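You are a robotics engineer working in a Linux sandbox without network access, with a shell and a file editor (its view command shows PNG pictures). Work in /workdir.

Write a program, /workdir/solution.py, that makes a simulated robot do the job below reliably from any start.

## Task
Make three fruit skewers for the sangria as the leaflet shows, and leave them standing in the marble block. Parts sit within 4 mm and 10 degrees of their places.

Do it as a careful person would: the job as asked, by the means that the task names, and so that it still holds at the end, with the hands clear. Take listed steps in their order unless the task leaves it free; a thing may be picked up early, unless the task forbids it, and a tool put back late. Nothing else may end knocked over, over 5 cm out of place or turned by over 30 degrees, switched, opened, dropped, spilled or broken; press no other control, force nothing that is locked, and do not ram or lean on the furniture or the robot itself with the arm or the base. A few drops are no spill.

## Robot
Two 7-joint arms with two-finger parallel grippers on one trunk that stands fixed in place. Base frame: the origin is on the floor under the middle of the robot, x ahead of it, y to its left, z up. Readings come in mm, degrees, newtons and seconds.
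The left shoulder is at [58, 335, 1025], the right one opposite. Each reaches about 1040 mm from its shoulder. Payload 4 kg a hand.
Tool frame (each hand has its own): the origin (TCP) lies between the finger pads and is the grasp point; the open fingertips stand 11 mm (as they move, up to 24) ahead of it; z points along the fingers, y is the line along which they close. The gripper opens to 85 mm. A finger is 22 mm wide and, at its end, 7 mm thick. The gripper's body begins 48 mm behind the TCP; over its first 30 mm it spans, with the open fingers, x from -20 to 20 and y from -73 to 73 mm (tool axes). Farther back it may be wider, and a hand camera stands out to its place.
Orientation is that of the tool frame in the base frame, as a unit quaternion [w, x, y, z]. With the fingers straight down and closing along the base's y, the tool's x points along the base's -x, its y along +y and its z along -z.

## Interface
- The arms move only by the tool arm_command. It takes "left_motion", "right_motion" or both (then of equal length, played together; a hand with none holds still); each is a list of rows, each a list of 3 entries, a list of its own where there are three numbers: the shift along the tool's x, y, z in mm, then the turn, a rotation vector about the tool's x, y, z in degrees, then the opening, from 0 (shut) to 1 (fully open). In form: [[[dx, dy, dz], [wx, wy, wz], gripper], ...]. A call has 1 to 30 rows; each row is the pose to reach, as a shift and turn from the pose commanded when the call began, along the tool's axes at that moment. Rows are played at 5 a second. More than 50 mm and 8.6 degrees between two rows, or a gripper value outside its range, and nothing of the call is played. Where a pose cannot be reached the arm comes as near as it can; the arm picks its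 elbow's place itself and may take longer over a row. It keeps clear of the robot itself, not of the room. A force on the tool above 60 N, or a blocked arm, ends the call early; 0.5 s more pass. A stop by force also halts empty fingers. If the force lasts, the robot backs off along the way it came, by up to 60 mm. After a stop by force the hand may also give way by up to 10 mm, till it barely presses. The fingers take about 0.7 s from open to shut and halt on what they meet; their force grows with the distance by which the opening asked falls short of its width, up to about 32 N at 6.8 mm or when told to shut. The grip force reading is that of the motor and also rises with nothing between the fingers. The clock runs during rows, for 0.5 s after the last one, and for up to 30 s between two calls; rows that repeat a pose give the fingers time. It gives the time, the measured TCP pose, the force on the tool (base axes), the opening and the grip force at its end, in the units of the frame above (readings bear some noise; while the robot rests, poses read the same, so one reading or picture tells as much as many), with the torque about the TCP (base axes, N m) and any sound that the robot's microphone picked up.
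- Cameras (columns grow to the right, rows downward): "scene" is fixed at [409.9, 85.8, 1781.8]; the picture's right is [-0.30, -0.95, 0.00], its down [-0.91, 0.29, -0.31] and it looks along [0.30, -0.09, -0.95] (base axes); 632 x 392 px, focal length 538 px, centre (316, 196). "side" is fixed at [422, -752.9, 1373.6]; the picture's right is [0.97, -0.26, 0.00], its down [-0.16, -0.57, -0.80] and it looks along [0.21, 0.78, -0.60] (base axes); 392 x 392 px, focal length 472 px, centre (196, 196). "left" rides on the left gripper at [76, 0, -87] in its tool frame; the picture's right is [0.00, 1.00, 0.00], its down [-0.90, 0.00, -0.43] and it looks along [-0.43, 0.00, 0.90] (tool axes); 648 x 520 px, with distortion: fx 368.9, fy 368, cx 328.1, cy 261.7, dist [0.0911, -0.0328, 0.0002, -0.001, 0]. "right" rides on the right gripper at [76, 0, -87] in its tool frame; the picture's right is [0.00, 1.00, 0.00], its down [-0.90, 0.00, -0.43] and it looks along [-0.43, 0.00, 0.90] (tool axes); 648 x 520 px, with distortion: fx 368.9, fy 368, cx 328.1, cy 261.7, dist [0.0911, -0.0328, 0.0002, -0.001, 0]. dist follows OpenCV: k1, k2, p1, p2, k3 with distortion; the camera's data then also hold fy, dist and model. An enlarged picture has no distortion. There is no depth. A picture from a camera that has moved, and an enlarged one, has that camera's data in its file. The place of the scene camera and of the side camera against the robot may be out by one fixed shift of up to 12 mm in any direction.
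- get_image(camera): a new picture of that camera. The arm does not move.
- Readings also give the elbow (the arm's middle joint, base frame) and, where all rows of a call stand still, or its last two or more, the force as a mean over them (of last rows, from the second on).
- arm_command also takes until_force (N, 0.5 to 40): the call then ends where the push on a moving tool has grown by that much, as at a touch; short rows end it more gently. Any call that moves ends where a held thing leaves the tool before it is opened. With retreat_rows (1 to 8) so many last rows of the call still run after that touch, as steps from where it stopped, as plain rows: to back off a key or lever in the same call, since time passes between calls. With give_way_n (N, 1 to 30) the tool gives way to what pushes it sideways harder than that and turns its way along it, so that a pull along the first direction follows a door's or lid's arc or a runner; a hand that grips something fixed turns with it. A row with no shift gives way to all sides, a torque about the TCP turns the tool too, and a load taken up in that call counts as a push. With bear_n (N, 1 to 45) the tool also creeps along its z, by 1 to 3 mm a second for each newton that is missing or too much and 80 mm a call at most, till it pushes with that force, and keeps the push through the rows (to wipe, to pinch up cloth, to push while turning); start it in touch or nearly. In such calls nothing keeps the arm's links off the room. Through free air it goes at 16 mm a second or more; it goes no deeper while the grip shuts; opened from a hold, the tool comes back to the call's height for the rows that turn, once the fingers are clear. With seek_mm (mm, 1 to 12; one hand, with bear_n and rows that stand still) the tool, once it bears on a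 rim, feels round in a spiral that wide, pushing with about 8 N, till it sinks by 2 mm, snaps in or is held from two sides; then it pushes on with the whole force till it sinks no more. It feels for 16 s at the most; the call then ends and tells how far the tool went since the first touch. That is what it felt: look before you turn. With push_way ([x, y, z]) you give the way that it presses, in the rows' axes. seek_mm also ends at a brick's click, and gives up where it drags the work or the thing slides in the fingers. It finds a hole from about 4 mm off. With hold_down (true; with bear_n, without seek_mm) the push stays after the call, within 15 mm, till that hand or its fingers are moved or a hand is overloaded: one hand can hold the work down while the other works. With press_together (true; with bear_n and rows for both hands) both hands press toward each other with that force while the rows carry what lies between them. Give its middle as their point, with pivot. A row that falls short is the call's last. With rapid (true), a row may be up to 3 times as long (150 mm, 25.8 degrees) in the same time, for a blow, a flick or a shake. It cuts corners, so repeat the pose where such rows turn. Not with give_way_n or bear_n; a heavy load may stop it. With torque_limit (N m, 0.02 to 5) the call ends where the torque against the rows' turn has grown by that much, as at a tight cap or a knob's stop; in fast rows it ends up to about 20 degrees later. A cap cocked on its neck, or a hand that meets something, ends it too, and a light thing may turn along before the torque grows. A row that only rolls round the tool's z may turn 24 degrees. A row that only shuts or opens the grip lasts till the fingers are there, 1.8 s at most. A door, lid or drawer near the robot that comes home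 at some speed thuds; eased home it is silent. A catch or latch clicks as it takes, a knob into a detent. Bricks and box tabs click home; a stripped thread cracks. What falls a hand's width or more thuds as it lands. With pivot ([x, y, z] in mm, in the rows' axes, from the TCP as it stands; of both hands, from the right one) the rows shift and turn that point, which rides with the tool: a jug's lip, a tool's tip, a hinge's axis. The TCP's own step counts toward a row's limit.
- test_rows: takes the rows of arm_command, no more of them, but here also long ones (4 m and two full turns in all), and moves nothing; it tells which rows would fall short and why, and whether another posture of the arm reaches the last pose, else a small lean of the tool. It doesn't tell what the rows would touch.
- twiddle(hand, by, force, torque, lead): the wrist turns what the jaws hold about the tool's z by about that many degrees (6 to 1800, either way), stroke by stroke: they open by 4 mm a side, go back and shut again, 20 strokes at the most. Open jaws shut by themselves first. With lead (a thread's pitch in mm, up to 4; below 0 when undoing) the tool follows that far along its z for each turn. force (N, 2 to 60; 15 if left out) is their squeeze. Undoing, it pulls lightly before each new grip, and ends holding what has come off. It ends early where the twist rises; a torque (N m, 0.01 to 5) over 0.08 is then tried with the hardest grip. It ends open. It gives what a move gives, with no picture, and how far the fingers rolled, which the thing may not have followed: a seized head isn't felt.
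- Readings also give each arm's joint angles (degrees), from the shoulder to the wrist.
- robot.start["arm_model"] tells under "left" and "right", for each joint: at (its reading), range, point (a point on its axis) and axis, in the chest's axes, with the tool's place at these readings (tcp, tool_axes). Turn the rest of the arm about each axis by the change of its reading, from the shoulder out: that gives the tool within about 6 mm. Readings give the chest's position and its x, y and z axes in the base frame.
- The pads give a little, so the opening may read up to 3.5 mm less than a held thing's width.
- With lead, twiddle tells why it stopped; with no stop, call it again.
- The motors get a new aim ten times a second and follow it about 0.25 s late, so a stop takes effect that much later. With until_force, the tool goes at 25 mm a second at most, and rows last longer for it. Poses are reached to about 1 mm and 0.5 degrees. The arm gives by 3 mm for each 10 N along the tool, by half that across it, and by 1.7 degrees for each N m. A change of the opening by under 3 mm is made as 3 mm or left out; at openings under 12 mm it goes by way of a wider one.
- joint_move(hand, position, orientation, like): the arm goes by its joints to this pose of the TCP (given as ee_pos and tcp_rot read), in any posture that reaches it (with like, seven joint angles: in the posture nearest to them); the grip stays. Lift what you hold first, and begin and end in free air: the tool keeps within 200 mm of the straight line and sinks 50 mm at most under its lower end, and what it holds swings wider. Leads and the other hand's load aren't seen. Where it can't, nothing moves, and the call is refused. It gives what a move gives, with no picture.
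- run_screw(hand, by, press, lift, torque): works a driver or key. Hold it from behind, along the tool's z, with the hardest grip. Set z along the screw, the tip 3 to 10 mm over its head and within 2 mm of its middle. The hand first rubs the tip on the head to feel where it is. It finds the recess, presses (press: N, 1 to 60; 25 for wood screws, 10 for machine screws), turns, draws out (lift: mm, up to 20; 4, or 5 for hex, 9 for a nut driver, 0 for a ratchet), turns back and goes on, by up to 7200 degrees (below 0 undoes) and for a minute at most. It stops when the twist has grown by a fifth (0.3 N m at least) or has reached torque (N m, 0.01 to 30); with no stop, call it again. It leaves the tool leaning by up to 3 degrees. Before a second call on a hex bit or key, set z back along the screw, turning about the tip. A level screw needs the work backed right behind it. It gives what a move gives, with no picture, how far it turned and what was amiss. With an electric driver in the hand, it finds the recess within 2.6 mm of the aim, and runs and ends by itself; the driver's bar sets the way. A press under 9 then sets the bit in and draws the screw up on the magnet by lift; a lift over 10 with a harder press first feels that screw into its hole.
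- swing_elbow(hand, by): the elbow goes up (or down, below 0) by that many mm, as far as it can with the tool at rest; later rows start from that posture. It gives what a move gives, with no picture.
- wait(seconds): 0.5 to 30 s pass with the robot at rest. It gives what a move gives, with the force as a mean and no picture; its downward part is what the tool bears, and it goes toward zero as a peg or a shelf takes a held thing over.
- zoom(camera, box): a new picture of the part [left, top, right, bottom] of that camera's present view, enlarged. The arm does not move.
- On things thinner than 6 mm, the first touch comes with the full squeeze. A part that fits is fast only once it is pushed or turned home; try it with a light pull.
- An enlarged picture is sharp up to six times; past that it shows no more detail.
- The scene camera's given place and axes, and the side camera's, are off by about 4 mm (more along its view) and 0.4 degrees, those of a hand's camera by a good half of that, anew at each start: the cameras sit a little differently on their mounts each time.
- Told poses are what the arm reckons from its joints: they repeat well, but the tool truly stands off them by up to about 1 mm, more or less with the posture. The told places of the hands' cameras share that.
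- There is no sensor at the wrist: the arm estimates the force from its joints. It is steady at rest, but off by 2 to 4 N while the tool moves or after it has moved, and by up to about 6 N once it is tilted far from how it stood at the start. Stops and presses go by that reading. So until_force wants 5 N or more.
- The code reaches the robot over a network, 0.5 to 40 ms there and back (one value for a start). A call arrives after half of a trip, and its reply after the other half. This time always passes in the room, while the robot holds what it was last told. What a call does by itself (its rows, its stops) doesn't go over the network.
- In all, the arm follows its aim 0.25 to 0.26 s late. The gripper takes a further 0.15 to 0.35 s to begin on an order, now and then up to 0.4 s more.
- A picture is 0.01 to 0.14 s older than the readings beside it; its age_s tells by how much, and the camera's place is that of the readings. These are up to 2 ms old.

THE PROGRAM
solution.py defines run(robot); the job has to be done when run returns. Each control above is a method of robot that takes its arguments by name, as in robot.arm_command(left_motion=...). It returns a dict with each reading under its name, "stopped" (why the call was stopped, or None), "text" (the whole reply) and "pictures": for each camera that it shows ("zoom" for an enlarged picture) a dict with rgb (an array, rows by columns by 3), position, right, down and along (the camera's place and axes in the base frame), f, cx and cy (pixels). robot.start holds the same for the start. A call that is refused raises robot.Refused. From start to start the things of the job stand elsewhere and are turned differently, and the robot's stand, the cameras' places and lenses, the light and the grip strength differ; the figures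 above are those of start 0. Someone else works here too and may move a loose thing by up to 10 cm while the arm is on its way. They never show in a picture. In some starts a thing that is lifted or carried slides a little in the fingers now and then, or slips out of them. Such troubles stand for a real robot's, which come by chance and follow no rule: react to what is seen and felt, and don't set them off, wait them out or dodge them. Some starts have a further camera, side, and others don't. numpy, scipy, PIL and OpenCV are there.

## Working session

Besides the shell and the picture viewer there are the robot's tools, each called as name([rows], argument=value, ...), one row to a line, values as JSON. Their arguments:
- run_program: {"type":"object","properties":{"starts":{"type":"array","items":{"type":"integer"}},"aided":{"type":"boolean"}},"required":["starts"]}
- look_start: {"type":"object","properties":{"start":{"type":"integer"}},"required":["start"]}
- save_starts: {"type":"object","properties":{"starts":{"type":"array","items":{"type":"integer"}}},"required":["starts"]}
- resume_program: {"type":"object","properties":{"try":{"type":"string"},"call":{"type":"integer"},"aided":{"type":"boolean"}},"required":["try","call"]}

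Start 0 reads:
time: 0.0
left_ee_pos: [427.8, 169.0, 1073.5]
left_tcp_rot: [0.0, 0.0, 1.0, 0.0]
left_ft_force: [0.0, 0.0, 0.0]
left_moment: [0.0, 0.0, 0.0]
left_opening: 85.2
left_finger_force: 0.1
left_joint angles: [-18.6, 22.4, -61.5, 85.6, 19.7, 83.6, 136.7]
left_elbow: [203.9, 387.9, 1416.0]
right_ee_pos: [479.7, -256.1, 1031.2]
right_tcp_rot: [0.001, 0.0, 1.0, 0.0]
right_ft_force: [0.0, 0.0, 0.0]
right_moment: [0.0, 0.0, 0.0]
right_opening: 85.2
right_finger_force: 0.0
right_joint angles: [-32.7, 32.8, -70.7, 87.4, 31.2, 81.8, 140.5]
right_elbow: [243.1, -459.1, 1382.0]
chest position: [0.0, 0.0, 1024.7]
chest axes: [[1.0, 0.0, 0.0], [0.0, 1.0, 0.0], [0.0, 0.0, 1.0]]
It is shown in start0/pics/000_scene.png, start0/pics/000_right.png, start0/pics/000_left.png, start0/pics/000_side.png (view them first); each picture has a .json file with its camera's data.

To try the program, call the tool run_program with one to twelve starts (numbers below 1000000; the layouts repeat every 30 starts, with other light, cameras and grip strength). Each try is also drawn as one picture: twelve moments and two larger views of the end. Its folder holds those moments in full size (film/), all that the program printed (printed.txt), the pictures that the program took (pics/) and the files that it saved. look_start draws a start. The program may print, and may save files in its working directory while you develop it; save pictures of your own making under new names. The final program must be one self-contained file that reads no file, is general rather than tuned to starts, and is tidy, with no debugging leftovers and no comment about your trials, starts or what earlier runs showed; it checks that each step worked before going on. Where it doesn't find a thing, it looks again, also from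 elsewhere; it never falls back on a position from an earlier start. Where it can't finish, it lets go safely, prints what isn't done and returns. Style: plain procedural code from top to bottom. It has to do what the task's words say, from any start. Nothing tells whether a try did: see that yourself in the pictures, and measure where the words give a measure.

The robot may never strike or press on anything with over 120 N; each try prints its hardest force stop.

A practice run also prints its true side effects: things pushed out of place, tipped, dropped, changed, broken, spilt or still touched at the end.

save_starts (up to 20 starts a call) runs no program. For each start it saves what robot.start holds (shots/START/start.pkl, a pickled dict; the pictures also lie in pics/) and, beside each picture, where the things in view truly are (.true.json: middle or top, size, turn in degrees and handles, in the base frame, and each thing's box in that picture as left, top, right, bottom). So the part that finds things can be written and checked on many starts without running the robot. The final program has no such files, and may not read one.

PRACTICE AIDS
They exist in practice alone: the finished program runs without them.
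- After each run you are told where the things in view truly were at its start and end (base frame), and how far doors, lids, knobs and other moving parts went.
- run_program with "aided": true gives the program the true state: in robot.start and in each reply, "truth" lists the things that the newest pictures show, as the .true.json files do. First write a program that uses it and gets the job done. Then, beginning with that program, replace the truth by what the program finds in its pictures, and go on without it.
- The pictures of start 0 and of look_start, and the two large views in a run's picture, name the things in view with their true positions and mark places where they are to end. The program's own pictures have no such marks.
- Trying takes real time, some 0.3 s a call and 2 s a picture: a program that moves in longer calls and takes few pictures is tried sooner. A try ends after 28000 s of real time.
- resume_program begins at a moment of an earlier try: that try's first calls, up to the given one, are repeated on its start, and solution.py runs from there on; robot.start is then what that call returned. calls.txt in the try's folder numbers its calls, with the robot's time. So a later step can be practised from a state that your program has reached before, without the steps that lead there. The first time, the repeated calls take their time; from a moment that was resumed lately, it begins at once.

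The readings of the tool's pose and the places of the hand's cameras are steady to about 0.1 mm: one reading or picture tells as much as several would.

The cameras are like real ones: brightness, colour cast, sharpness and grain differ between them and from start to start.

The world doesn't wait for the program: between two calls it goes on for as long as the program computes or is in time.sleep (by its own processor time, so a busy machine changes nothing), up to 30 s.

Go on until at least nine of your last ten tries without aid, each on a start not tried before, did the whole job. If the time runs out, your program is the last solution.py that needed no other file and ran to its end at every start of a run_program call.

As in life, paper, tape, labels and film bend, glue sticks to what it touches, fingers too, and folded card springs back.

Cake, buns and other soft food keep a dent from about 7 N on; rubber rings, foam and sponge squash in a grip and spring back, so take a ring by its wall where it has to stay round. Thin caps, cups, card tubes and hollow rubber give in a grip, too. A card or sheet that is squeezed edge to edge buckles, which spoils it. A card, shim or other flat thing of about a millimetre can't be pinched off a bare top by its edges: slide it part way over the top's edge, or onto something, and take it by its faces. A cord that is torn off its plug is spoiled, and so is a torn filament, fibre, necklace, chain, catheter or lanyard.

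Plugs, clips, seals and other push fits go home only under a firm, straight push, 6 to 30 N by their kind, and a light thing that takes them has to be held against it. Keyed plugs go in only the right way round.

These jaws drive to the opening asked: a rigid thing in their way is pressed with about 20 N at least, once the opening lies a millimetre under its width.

```bash
cd /workdir; ls -laR . | head -50; cat start0/pics/*.json; nproc; free -g; python3 -c "import cv2, numpy, scipy; print(cv2.__version__, numpy.__version__, scipy.__version__)"
```

```text
.:
total 16
drwxr-xr-x  4 agent agent 4096 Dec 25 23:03 .
drwxr-xr-x 22 root  root  4096 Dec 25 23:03 ..
drwxr-xr-x  2 agent agent 4096 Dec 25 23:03 pics
drwxr-xr-x  3 agent agent 4096 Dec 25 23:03 start0

./pics:
total 8
drwxr-xr-x 2 agent agent 4096 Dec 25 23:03 .
drwxr-xr-x 4 agent agent 4096 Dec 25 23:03 ..

./start0:
total 12
drwxr-xr-x 3 agent agent 4096 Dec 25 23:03 .
drwxr-xr-x 4 agent agent 4096 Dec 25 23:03 ..
drwxr-xr-x 2 agent agent 4096 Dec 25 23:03 pics

./start0/pics:
total 1412
drwxr-xr-x 2 agent agent   4096 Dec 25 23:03 .
drwxr-xr-x 3 agent agent   4096 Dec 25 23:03 ..
-rw-r--r-- 1 agent agent    271 Jan  1  1970 000_left.json
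-rw-r--r-- 1 agent agent 450429 Jan  1  1970 000_left.png
-rw-r--r-- 1 agent agent    270 Jan  1  1970 000_right.json
-rw-r--r-- 1 agent agent 379665 Jan  1  1970 000_right.png
-rw-r--r-- 1 agent agent    196 Jan  1  1970 000_scene.json
-rw-r--r-- 1 agent agent 338497 Jan  1  1970 000_scene.png
-rw-r--r-- 1 agent agent    197 Jan  1  1970 000_side.json
-rw-r--r-- 1 agent agent 248968 Jan  1  1970 000_side.png
{"position": [351.4, 168.7, 1160.6], "right": [-0.001, 1.0, -0.0001], "down": [0.9029, 0.0009, 0.4299], "along": [0.4299, 0.0003, -0.9029], "f": 368.9, "cx": 328.1, "cy": 261.7, "fy": 368.0, "dist": [0.0911, -0.0328, 0.0002, -0.001, 0], "model": "radial", "age_s": 0.037}{"position": [403.4, -256.3, 1118.1], "right": [0.0001, 1.0, -0.0], "down": [0.9023, -0.0001, 0.4312], "along": [0.4312, -0.0001, -0.9023], "f": 368.9, "cx": 328.1, "cy": 261.7, "fy": 368.0, "dist": [0.0911, -0.0328, 0.0002, -0.001, 0], "model": "radial", "age_s": 0.03}{"position": [409.9, 85.8, 1781.8], "right": [-0.3011, -0.9536, 0.0], "down": [-0.9054, 0.2859, -0.3138], "along": [0.2992, -0.0945, -0.9495], "f": 538.5, "cx": 316.0, "cy": 196.0, "age_s": 0.083}{"position": [422.0, -752.9, 1373.6], "right": [0.9654, -0.2607, 0.0], "down": [-0.1552, -0.5747, -0.8035], "along": [0.2094, 0.7757, -0.5953], "f": 471.6, "cx": 196.0, "cy": 196.0, "age_s": 0.043}2
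               total        used        free      shared  buff/cache   available
Mem:               3           0           3           0           0           3
Swap:              0           0           0
4.12.0 2.3.5 1.16.1
```

View /workdir/start0/pics/000_scene.png

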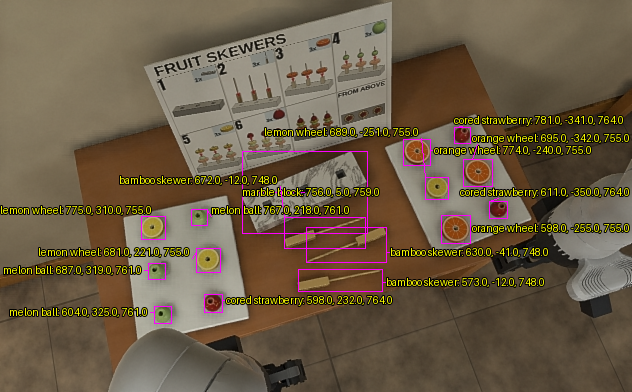

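View /workdir/start0/pics/000_right.png

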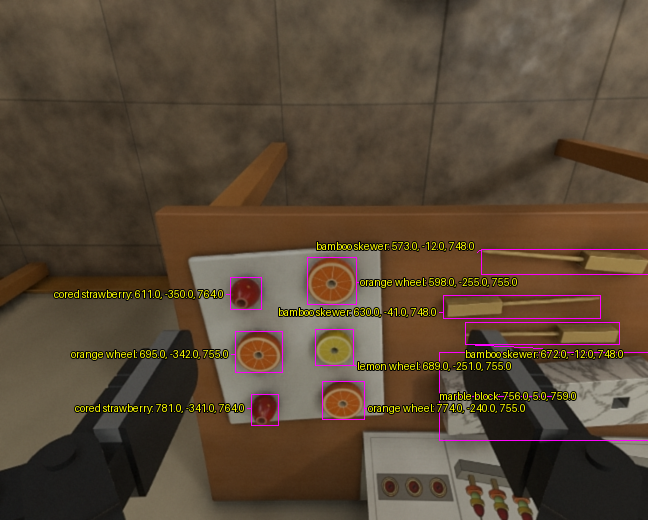

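View /workdir/start0/pics/000_left.png

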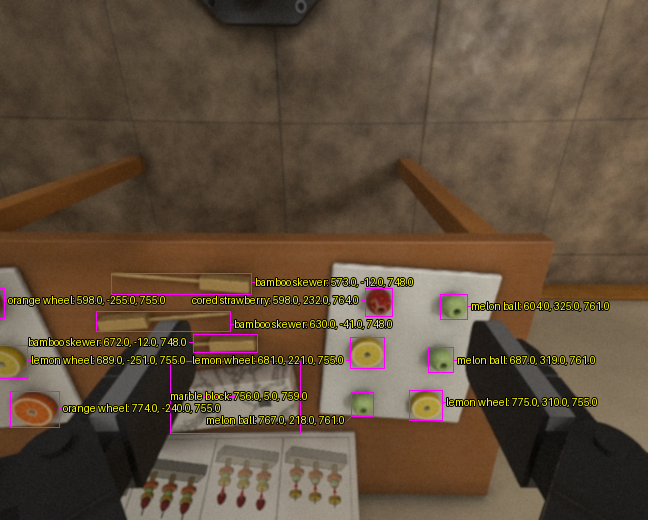

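View /workdir/start0/pics/000_side.png

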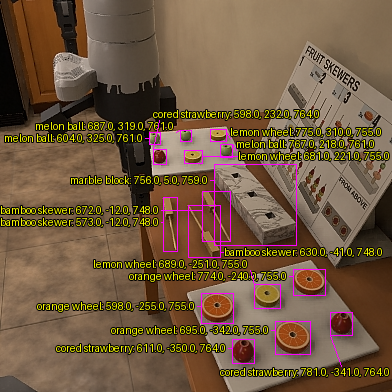

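save_starts(starts=[0,1,2,3,4,5,6,7,8,9,10,11,12,13,14,15,16,17,18,19])

```text
shots/0: start.pkl, pics/000_scene.true.json, pics/000_right.true.json, pics/000_left.true.json, pics/000_side.true.json
shots/1: start.pkl, pics/000_scene.true.json, pics/000_right.true.json, pics/000_left.true.json, pics/000_side.true.json
shots/2: start.pkl, pics/000_scene.true.json, pics/000_right.true.json, pics/000_left.true.json, pics/000_side.true.json
shots/3: start.pkl, pics/000_scene.true.json, pics/000_right.true.json, pics/000_left.true.json, pics/000_side.true.json
shots/4: start.pkl, pics/000_scene.true.json, pics/000_right.true.json, pics/000_left.true.json, pics/000_side.true.json
shots/5: start.pkl, pics/000_scene.true.json, pics/000_right.true.json, pics/000_left.true.json, pics/000_side.true.json
shots/6: start.pkl, pics/000_scene.true.json, pics/000_right.true.json, pics/000_left.true.json, pics/000_side.true.json
shots/7: start.pkl, pics/000_scene.true.json, pics/000_right.true.json, pics/000_left.true.json, pics/000_side.true.json
shots/8: start.pkl, pics/000_scene.true.json, pics/000_right.true.json, pics/000_left.true.json, pics/000_side.true.json
shots/9: start.pkl, pics/000_scene.true.json, pics/000_right.true.json, pics/000_left.true.json, pics/000_side.true.json
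shots/10: start.pkl, pics/000_scene.true.json, pics/000_right.true.json, pics/000_left.true.json, pics/000_side.true.json
shots/11: start.pkl, pics/000_scene.true.json, pics/000_right.true.json, pics/000_left.true.json, pics/000_side.true.json
shots/12: start.pkl, pics/000_scene.true.json, pics/000_right.true.json, pics/000_left.true.json, pics/000_side.true.json
shots/13: start.pkl, pics/000_scene.true.json, pics/000_right.true.json, pics/000_left.true.json, pics/000_side.true.json
shots/14: start.pkl, pics/000_scene.true.json, pics/000_right.true.json, pics/000_left.true.json, pics/000_side.true.json
shots/15: start.pkl, pics/000_scene.true.json, pics/000_right.true.json, pics/000_left.true.json, pics/000_side.true.json
shots/16: start.pkl, pics/000_scene.true.json, pics/000_right.true.json, pics/000_left.true.json, pics/000_side.true.json
shots/17: start.pkl, pics/000_scene.true.json, pics/000_right.true.json, pics/000_left.true.json, pics/000_side.true.json
shots/18: start.pkl, pics/000_scene.true.json, pics/000_right.true.json, pics/000_left.true.json, pics/000_side.true.json
shots/19: start.pkl, pics/000_scene.true.json, pics/000_right.true.json, pics/000_left.true.json, pics/000_side.true.json
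```

```bash
cd /workdir; cat > solution.py <<'E'
import numpy as np
from PIL import Image
def run(robot):
    print(robot.start.keys())
    print(robot.start['text'])
    print(robot.start['arm_model'])
    print(robot.start.get('truth'))
    for i,b in enumerate([[130,0,410,190],[140,40,270,130],[260,0,400,90],[150,110,280,190],[260,70,400,170],[230,140,390,300]]):
        r=robot.zoom(camera='scene',box=b)
        print(r['text'])
        p=r['pictures']['zoom']
        print({k:v for k,v in p.items() if k!='rgb'},p['rgb'].shape)
E
```

```text
(no output)
```

run_program(starts=[0], aided=true)

```text
start 0: the program ran to its end; ended at 0 s after 6 calls; force stops 0; side effects: none; picture: runs/002_start0/film.png
truly, at the start (base frame, mm): marble block middle [756.0, 5.0, 759.0], turned -83.0 degrees; bamboo skewer middle [573.0, -12.0, 748.0], turned 84.0 degrees; orange wheel middle [774.0, -240.0, 755.0], turned 45.0 degrees; melon ball middle [604.0, 325.0, 761.0], turned 151.0 degrees; lemon wheel middle [775.0, 310.0, 755.0], turned -20.0 degrees; cored strawberry middle [611.0, -350.0, 764.0], turned -105.0 degrees; bamboo skewer middle [630.0, -41.0, 748.0], turned -85.0 degrees; orange wheel middle [598.0, -255.0, 755.0], turned -5.0 degrees; melon ball middle [687.0, 319.0, 761.0], turned -43.0 degrees; lemon wheel middle [681.0, 221.0, 755.0], turned -86.0 degrees; cored strawberry middle [598.0, 232.0, 764.0], turned 130.0 degrees; bamboo skewer middle [672.0, -12.0, 748.0], turned 92.0 degrees; orange wheel middle [695.0, -342.0, 755.0], turned -20.0 degrees; melon ball middle [767.0, 218.0, 761.0], turned 103.0 degrees; lemon wheel middle [689.0, -251.0, 755.0], turned 83.0 degrees; cored strawberry middle [781.0, -341.0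, 764.0], turned -110.0 degrees
truly, at the end (base frame, mm): marble block middle [756.0, 5.0, 759.0], turned -83.0 degrees; bamboo skewer middle [573.0, -12.0, 748.0], turned 84.0 degrees; orange wheel middle [774.0, -240.0, 755.0], turned 45.0 degrees; melon ball middle [604.0, 325.0, 761.0], turned 151.0 degrees; lemon wheel middle [775.0, 310.0, 755.0], turned -20.0 degrees; cored strawberry middle [611.0, -350.0, 764.0], turned -105.0 degrees; bamboo skewer middle [630.0, -41.0, 748.0], turned -85.0 degrees; orange wheel middle [598.0, -255.0, 755.0], turned -5.0 degrees; melon ball middle [687.0, 319.0, 761.0], turned -43.0 degrees; lemon wheel middle [681.0, 221.0, 755.0], turned -86.0 degrees; cored strawberry middle [598.0, 232.0, 764.0], turned 130.0 degrees; bamboo skewer middle [672.0, -12.0, 748.0], turned 92.0 degrees; orange wheel middle [695.0, -342.0, 755.0], turned -20.0 degrees; melon ball middle [767.0, 218.0, 761.0], turned 103.0 degrees; lemon wheel middle [689.0, -251.0, 755.0], turned 83.0 degrees; cored strawberry middle [781.0, -341.0, 764.0], turned -110.0 degrees
9.0, 780.0]}, {'name': 'bamboo skewer', 'centre': [672.0, -12.0, 748.0], 'size': [16.0, 16.0, 165.0], 'yaw': 92.0, 'tilt': 90, 'foot_top_z': [740.0, 756.0]}, {'name': 'orange wheel', 'centre': [695.0, -342.0, 755.0], 'size': [51.0, 54.0, 12.0], 'yaw': -20.0, 'tilt': 0, 'foot_top_z': [749.0, 761.0]}, {'name': 'melon ball', 'centre': [767.0, 218.0, 761.0], 'size': [29.0, 31.0, 25.0], 'yaw': 103.0, 'tilt': 0, 'foot_top_z': [749.0, 774.0]}, {'name': 'lemon wheel', 'centre': [689.0, -251.0, 755.0], 'size': [42.0, 44.0, 12.0], 'yaw': 83.0, 'tilt': 0, 'foot_top_z': [749.0, 761.0]}, {'name': 'cored strawberry', 'centre': [781.0, -341.0, 764.0], 'size': [32.0, 34.0, 31.0], 'yaw': -110.0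, 'tilt': 0, 'foot_top_z': [749.0, 780.0]}]
2.06 times; it has an f, cx and cy of its own
{'position': array([ 409.9,   85.8, 1781.8]), 'right': array([-0.3011, -0.9536,  0.    ]), 'down': array([-0.9054,  0.2859, -0.3138]), 'along': array([ 0.2992, -0.0945, -0.9495]), 'f': 1111.0, 'cx': 410.9, 'cy': 404.4, 'age_s': 0.066} (392, 632, 3)
4.36 times; it has an f, cx and cy of its own
{'position': array([ 409.9,   85.8, 1781.8]), 'right': array([-0.3011, -0.9536,  0.    ]), 'down': array([-0.9054,  0.2859, -0.3138]), 'along': array([ 0.2992, -0.0945, -0.9495]), 'f': 2345.5, 'cx': 799.5, 'cy': 679.5, 'age_s': 0.049} (392, 632, 3)
4.36 times; it has an f, cx and cy of its own
{'position': array([ 409.9,   85.8, 1781.8]), 'right': array([-0.3011, -0.9536,  0.    ]), 'down': array([-0.9054,  0.2859, -0.3138]), 'along': array([ 0.2992, -0.0945, -0.9495]), 'f': 2345.5, 'cx': 255.0, 'cy': 853.7, 'age_s': 0.033} (392, 632, 3)
4.86 times; it has an f, cx and cy of its own
{'position': array([ 409.9,   85.8, 1781.8]), 'right': array([-0.3011, -0.9536,  0.    ]), 'down': array([-0.9054,  0.2859, -0.3138]), 'along': array([ 0.2992, -0.0945, -0.9495]), 'f': 2618.0, 'cx': 807.0, 'cy': 419.6, 'age_s': 0.073} (392, 632, 3)
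3.92 times; it has an f, cx and cy of its own
{'position': array([ 409.9,   85.8, 1781.8]), 'right': array([-0.3011, -0.9536,  0.    ]), 'down': array([-0.9054,  0.2859, -0.3138]), 'along': array([ 0.2992, -0.0945, -0.9495]), 'f': 2110.9, 'cx': 261.1, 'cy': 493.9, 'age_s': 0.056} (392, 632, 3)
2.45 times; it has an f, cx and cy of its own
{'position': array([ 409.9,   85.8, 1781.8]), 'right': array([-0.3011, -0.9536,  0.    ]), 'down': array([-0.9054,  0.2859, -0.3138]), 'along': array([ 0.2992, -0.0945, -0.9495]), 'f': 1319.3, 'cx': 330.7, 'cy': 137.2, 'age_s': 0.039} (392, 632, 3)
```

```bash
cd /workdir; ls -R runs | head -50; cat runs/002_start0/printed.txt | head -60; cat shots/0/pics/000_scene.true.json
```

```text
runs:
002_start0

runs/002_start0:
calls.txt
film
film.png
pics
printed.txt
solution.py

runs/002_start0/film:
00_0s.png
01_0s.png
02_0s.png
03_0s.png
04_0s.png
05_0s.png
06_0s.png
07_0s.png
08_0s.png
09_0s.png
10_0s.png
11_0s.png

runs/002_start0/pics:
000_left.json
000_left.png
000_right.json
000_right.png
000_scene.json
000_scene.png
000_side.json
000_side.png
001_zoom.json
001_zoom.png
002_zoom.json
002_zoom.png
003_zoom.json
003_zoom.png
004_zoom.json
004_zoom.png
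005_zoom.json
005_zoom.png
006_zoom.json
006_zoom.png
dict_keys(['stopped', 'text', 'time', 'left_ee_pos', 'left_tcp_rot', 'left_ft_force', 'left_moment', 'left_opening', 'left_finger_force', 'left_joint angles', 'left_elbow', 'right_ee_pos', 'right_tcp_rot', 'right_ft_force', 'right_moment', 'right_opening', 'right_finger_force', 'right_joint angles', 'right_elbow', 'chest position', 'chest axes', 'truth', 'pictures', 'arm_model'])
time: 0.0
left_ee_pos: [427.8, 169.0, 1073.5]
left_tcp_rot: [0.0, 0.0, 1.0, 0.0]
left_ft_force: [0.0, 0.0, 0.0]
left_moment: [0.0, 0.0, 0.0]
left_opening: 85.2
left_finger_force: 0.1
left_joint angles: [-18.6, 22.4, -61.5, 85.6, 19.7, 83.6, 136.7]
left_elbow: [203.9, 387.9, 1416.0]
right_ee_pos: [479.7, -256.1, 1031.2]
right_tcp_rot: [0.001, 0.0, 1.0, 0.0]
right_ft_force: [0.0, 0.0, 0.0]
right_moment: [0.0, 0.0, 0.0]
right_opening: 85.2
right_finger_force: 0.0
right_joint angles: [-32.7, 32.8, -70.7, 87.4, 31.2, 81.8, 140.5]
right_elbow: [243.1, -459.1, 1382.0]
chest position: [0.0, 0.0, 1024.7]
chest axes: [[1.0, 0.0, 0.0], [0.0, 1.0, 0.0], [0.0, 0.0, 1.0]]
{'left': {'at': [-18.6, 22.43, -61.53, 85.63, 19.72, 83.63, 136.68], 'range': [[-175.0, 175.0], [-126.0, 126.0], [-175.0, 175.0], [2.0, 145.0], [-175.0, 175.0], [-117.0, 117.0], [-175.0, 175.0]], 'point': [[60.0, 330.0, -128.4], [58.3, 335.1, 0.0], [132.3, 366.7, 194.5], [204.5, 387.8, 391.1], [351.3, 241.3, 370.1], [427.9, 168.9, 358.3], [427.7, 168.8, 190.9]], 'axis': [[0.0, 0.0, -1.0], [-0.3189, 0.9478, 0.0], [0.3617, 0.1217, 0.9243], [0.6181, 0.7109, -0.3355], [0.7235, -0.6814, -0.1109], [0.6856, 0.728, -0.0002], [0.0, -0.0002, -1.0]], 'slides': [False, False, False, False, False, False, False], 'tcp': [427.7, 168.8, 48.8], 'tool_axes': [[-1.0, -0.0007, 0.0], [-0.0007, 1.0, -0.0002],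 [0.0, -0.0002, -1.0]]}, 'right': {'at': [-32.72, 32.84, -70.69, 87.37, 31.18, 81.85, 140.46], 'range': [[-175.0, 175.0], [-126.0, 126.0], [-175.0, 175.0], [2.0, 145.0], [-175.0, 175.0], [-117.0, 117.0], [-175.0, 175.0]], 'point': [[60.0, -330.0, -128.4], [57.1, -334.5, 0.0], [149.6, -401.6, 176.8], [242.5, -458.7, 356.8], [398.7, -323.0, 330.7], [479.5, -256.1, 315.8], [479.6, -256.0, 148.4]], 'axis': [[0.0, 0.0, 1.0], [0.5405, 0.8413, 0.0], [-0.4563, 0.2931, -0.8402], [-0.4883, 0.7068, 0.5118], [-0.764, -0.6297, 0.1406], [-0.6361, 0.7716, -0.0008], [-0.0015, -0.0001, 1.0]], 'slides': [False, False, False, False, False, False, False], 'tcp': [479.8, -256.0, 6.3], 'tool_axes': [[-1.0, 0.0006, -0.0015], [0.0006, 1.0, 0.0001], [0.0015, 0.0001, -1.0]]}}
[{'name': 'marble block', 'centre': [756.0, 5.0, 759.0], 'size': [236.0, 72.0, 38.0], 'yaw': -83.0, 'tilt': 0, 'foot_top_z': [740.0, 778.0]}, {'name': 'bamboo skewer', 'centre': [573.0, -12.0, 748.0], 'size': [16.0, 16.0, 165.0], 'yaw': 84.0, 'tilt': 90, 'foot_top_z': [740.0, 756.0]}, {'name': 'orange wheel', 'centre': [774.0, -240.0, 755.0], 'size': [51.0, 54.0, 12.0], 'yaw': 45.0, 'tilt': 0, 'foot_top_z': [749.0, 761.0]}, {'name': 'melon ball', 'centre': [604.0, 325.0, 761.0], 'size': [29.0, 31.0, 25.0], 'yaw': 151.0, 'tilt': 0, 'foot_top_z': [749.0, 774.0]}, {'name': 'lemon wheel', 'centre': [775.0, 310.0, 755.0], 'size': [42.0, 44.0, 12.0], 'yaw': -20.0, 'tilt': 0, 'foot_top_z': [749.0, 761.0]}, {'name': 'cored strawberry', 'centre': [611.0, -350.0, 764.0], 'size': [32.0, 34.0, 31.0], 'yaw': -105.0, 'tilt': 0, 'foot_top_z': [749.0, 780.0]}, {'name': 'bamboo skewer', 'centre': [630.0, -41.0, 748.0], 'size': [16.0, 16.0, 165.0], 'yaw': -85.0, 'tilt': 90, 'foot_top_z': [740.0, 756.0]}, {'name': 'orange wheel', 'centre': [598.0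, -255.0, 755.0], 'size': [51.0, 54.0, 12.0], 'yaw': -5.0, 'tilt': 0, 'foot_top_z': [749.0, 761.0]}, {'name': 'melon ball', 'centre': [687.0, 319.0, 761.0], 'size': [29.0, 31.0, 25.0], 'yaw': -43.0, 'tilt': 0, 'foot_top_z': [749.0, 774.0]}, {'name': 'lemon wheel', 'centre': [681.0, 221.0, 755.0], 'size': [42.0, 44.0, 12.0], 'yaw': -86.0, 'tilt': 0, 'foot_top_z': [749.0, 761.0]}, {'name': 'cored strawberry', 'centre': [598.0, 232.0, 764.0], 'size': [32.0, 34.0, 31.0], 'yaw': 130.0, 'tilt': 0, 'foot_top_z': [749.0, 780.0]}, {'name': 'bamboo skewer', 'centre': [672.0, -12.0, 748.0], 'size': [16.0, 16.0, 165.0], 'yaw': 92.0, 'tilt': 90, 'foot_top_z': [740.0, 756.0]}, {'name': 'orange wheel', 'centre': [695.0, -342.0, 755.0], 'size': [51.0, 54.0, 12.0], 'yaw': -20.0, 'tilt': 0, 'foot_top_z': [749.0, 761.0]}, {'name': 'melon ball', 'centre': [767.0, 218.0, 761.0], 'size': [29.0, 31.0, 25.0], 'yaw': 103.0, 'tilt': 0, 'foot_top_z': [749.0, 774.0]}, {'name': 'lemon wheel', 'centre': [689.0, -251.0, 755.0], 'size': [42.0, 44.0, 12.0], 'yaw': 83.0, 'tilt': 0, 'foot_top_z': [749.0, 761.0]}, {'name': 'cored strawberry', 'centre': [781.0, -341.0, 764.0], 'size': [32.0, 34.0, 31.0], 'yaw': -110.0, 'tilt': 0, 'foot_top_z': [749.0, 780.0]}]
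2.06 times; it has an f, cx and cy of its own
{'position': array([ 409.9,   85.8, 1781.8]), 'right': array([-0.3011, -0.9536,  0.    ]), 'down': array([-0.9054,  0.2859, -0.3138]), 'along': array([ 0.2992, -0.0945, -0.9495]), 'f': 1111.0, 'cx': 410.9, 'cy': 404.4, 'age_s': 0.066} (392, 632, 3)
4.36 times; it has an f, cx and cy of its own
{'position': array([ 409.9,   85.8, 1781.8]), 'right': array([-0.3011, -0.9536,  0.    ]), 'down': array([-0.9054,  0.2859, -0.3138]), 'along': array([ 0.2992, -0.0945, -0.9495]), 'f': 2345.5, 'cx': 799.5, 'cy': 679.5, 'age_s': 0.049} (392, 632, 3)
4.36 times; it has an f, cx and cy of its own
{'position': array([ 409.9,   85.8, 1781.8]), 'right': array([-0.3011, -0.9536,  0.    ]), 'down': array([-0.9054,  0.2859, -0.3138]), 'along': array([ 0.2992, -0.0945, -0.9495]), 'f': 2345.5, 'cx': 255.0, 'cy': 853.7, 'age_s': 0.033} (392, 632, 3)
4.86 times; it has an f, cx and cy of its own
{'position': array([ 409.9,   85.8, 1781.8]), 'right': array([-0.3011, -0.9536,  0.    ]), 'down': array([-0.9054,  0.2859, -0.3138]), 'along': array([ 0.2992, -0.0945, -0.9495]), 'f': 2618.0, 'cx': 807.0, 'cy': 419.6, 'age_s': 0.073} (392, 632, 3)
3.92 times; it has an f, cx and cy of its own
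{'position': array([ 409.9,   85.8, 1781.8]), 'right': array([-0.3011, -0.9536,  0.    ]), 'down': array([-0.9054,  0.2859, -0.3138]), 'along': array([ 0.2992, -0.0945, -0.9495]), 'f': 2110.9, 'cx': 261.1, 'cy': 493.9, 'age_s': 0.056} (392, 632, 3)
2.45 times; it has an f, cx and cy of its own
{'position': array([ 409.9,   85.8, 1781.8]), 'right': array([-0.3011, -0.9536,  0.    ]), 'down': array([-0.9054,  0.2859, -0.3138]), 'along': array([ 0.2992, -0.0945, -0.9495]), 'f': 1319.3, 'cx': 330.7, 'cy': 137.2, 'age_s': 0.039} (392, 632, 3)
{"time_s": 0.0, "things": [{"name": "marble block", "centre": [756.0, 5.0, 759.0], "size": [236.0, 72.0, 38.0], "yaw": -83.0, "tilt": 0, "foot_top_z": [740.0, 778.0], "box": [242, 151, 367, 233]}, {"name": "bamboo skewer", "centre": [573.0, -12.0, 748.0], "size": [16.0, 16.0, 165.0], "yaw": 84.0, "tilt": 90, "foot_top_z": [740.0, 756.0], "box": [298, 269, 382, 291]}, {"name": "orange wheel", "centre": [774.0, -240.0, 755.0], "size": [51.0, 54.0, 12.0], "yaw": 45.0, "tilt": 0, "foot_top_z": [749.0, 761.0], "box": [403, 139, 430, 165]}, {"name": "melon ball", "centre": [604.0, 325.0, 761.0], "size": [29.0, 31.0, 25.0], "yaw": 151.0, "tilt": 0, "foot_top_z": [749.0, 774.0], "box": [154, 306, 171, 323]}, {"name": "lemon wheel", "centre": [775.0, 310.0, 755.0], "size": [42.0, 44.0, 12.0], "yaw": -20.0, "tilt": 0, "foot_top_z": [749.0, 761.0], "box": [141, 216, 165, 239]}, {"name": "cored strawberry", "centre": [611.0, -350.0, 764.0], "size": [32.0, 34.0, 31.0], "yaw": -105.0, "tilt": 0, "foot_top_z": [749.0, 780.0], "box": [489, 201, 507, 218]}, {"name": "bamboo skewer", "centre": [630.0, -41.0, 748.0], "size": [16.0, 16.0, 165.0], "yaw": -85.0, "tilt": 90, "foot_top_z": [740.0, 756.0], "box": [306, 227, 386, 262]}, {"name": "orange wheel", "centre":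 [598.0, -255.0, 755.0], "size": [51.0, 54.0, 12.0], "yaw": -5.0, "tilt": 0, "foot_top_z": [749.0, 761.0], "box": [441, 215, 470, 243]}, {"name": "melon ball", "centre": [687.0, 319.0, 761.0], "size": [29.0, 31.0, 25.0], "yaw": -43.0, "tilt": 0, "foot_top_z": [749.0, 774.0], "box": [148, 263, 165, 279]}, {"name": "lemon wheel", "centre": [681.0, 221.0, 755.0], "size": [42.0, 44.0, 12.0], "yaw": -86.0, "tilt": 0, "foot_top_z": [749.0, 761.0], "box": [196, 248, 220, 272]}, {"name": "cored strawberry", "centre": [598.0, 232.0, 764.0], "size": [32.0, 34.0, 31.0], "yaw": 130.0, "tilt": 0, "foot_top_z": [749.0, 780.0], "box": [204, 294, 222, 312]}, {"name": "bamboo skewer", "centre": [672.0, -12.0, 748.0], "size": [16.0, 16.0, 165.0], "yaw": 92.0, "tilt": 90, "foot_top_z": [740.0, 756.0], "box": [284, 217, 365, 248]}, {"name": "orange wheel", "centre": [695.0, -342.0, 755.0], "size": [51.0, 54.0, 12.0], "yaw": -20.0, "tilt": 0, "foot_top_z": [749.0, 761.0], "box": [463, 159, 492, 186]}, {"name": "melon ball", "centre": [767.0, 218.0, 761.0], "size": [29.0, 31.0, 25.0], "yaw": 103.0, "tilt": 0, "foot_top_z": [749.0, 774.0], "box": [191, 209, 207, 225]}, {"name": "lemon wheel", "centre": [689.0, -251.0, 755.0], "size": [42.0, 44.0, 12.0], "yaw": 83.0, "tilt": 0, "foot_top_z": [749.0, 761.0], "box": [425, 177, 448, 199]}, {"name": "cored strawberry", "centre": [781.0, -341.0, 764.0], "size": [32.0, 34.0, 31.0], "yaw": -110.0, "tilt": 0, "foot_top_z": [749.0, 780.0], "box": [454, 127, 470, 143]}]}
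```

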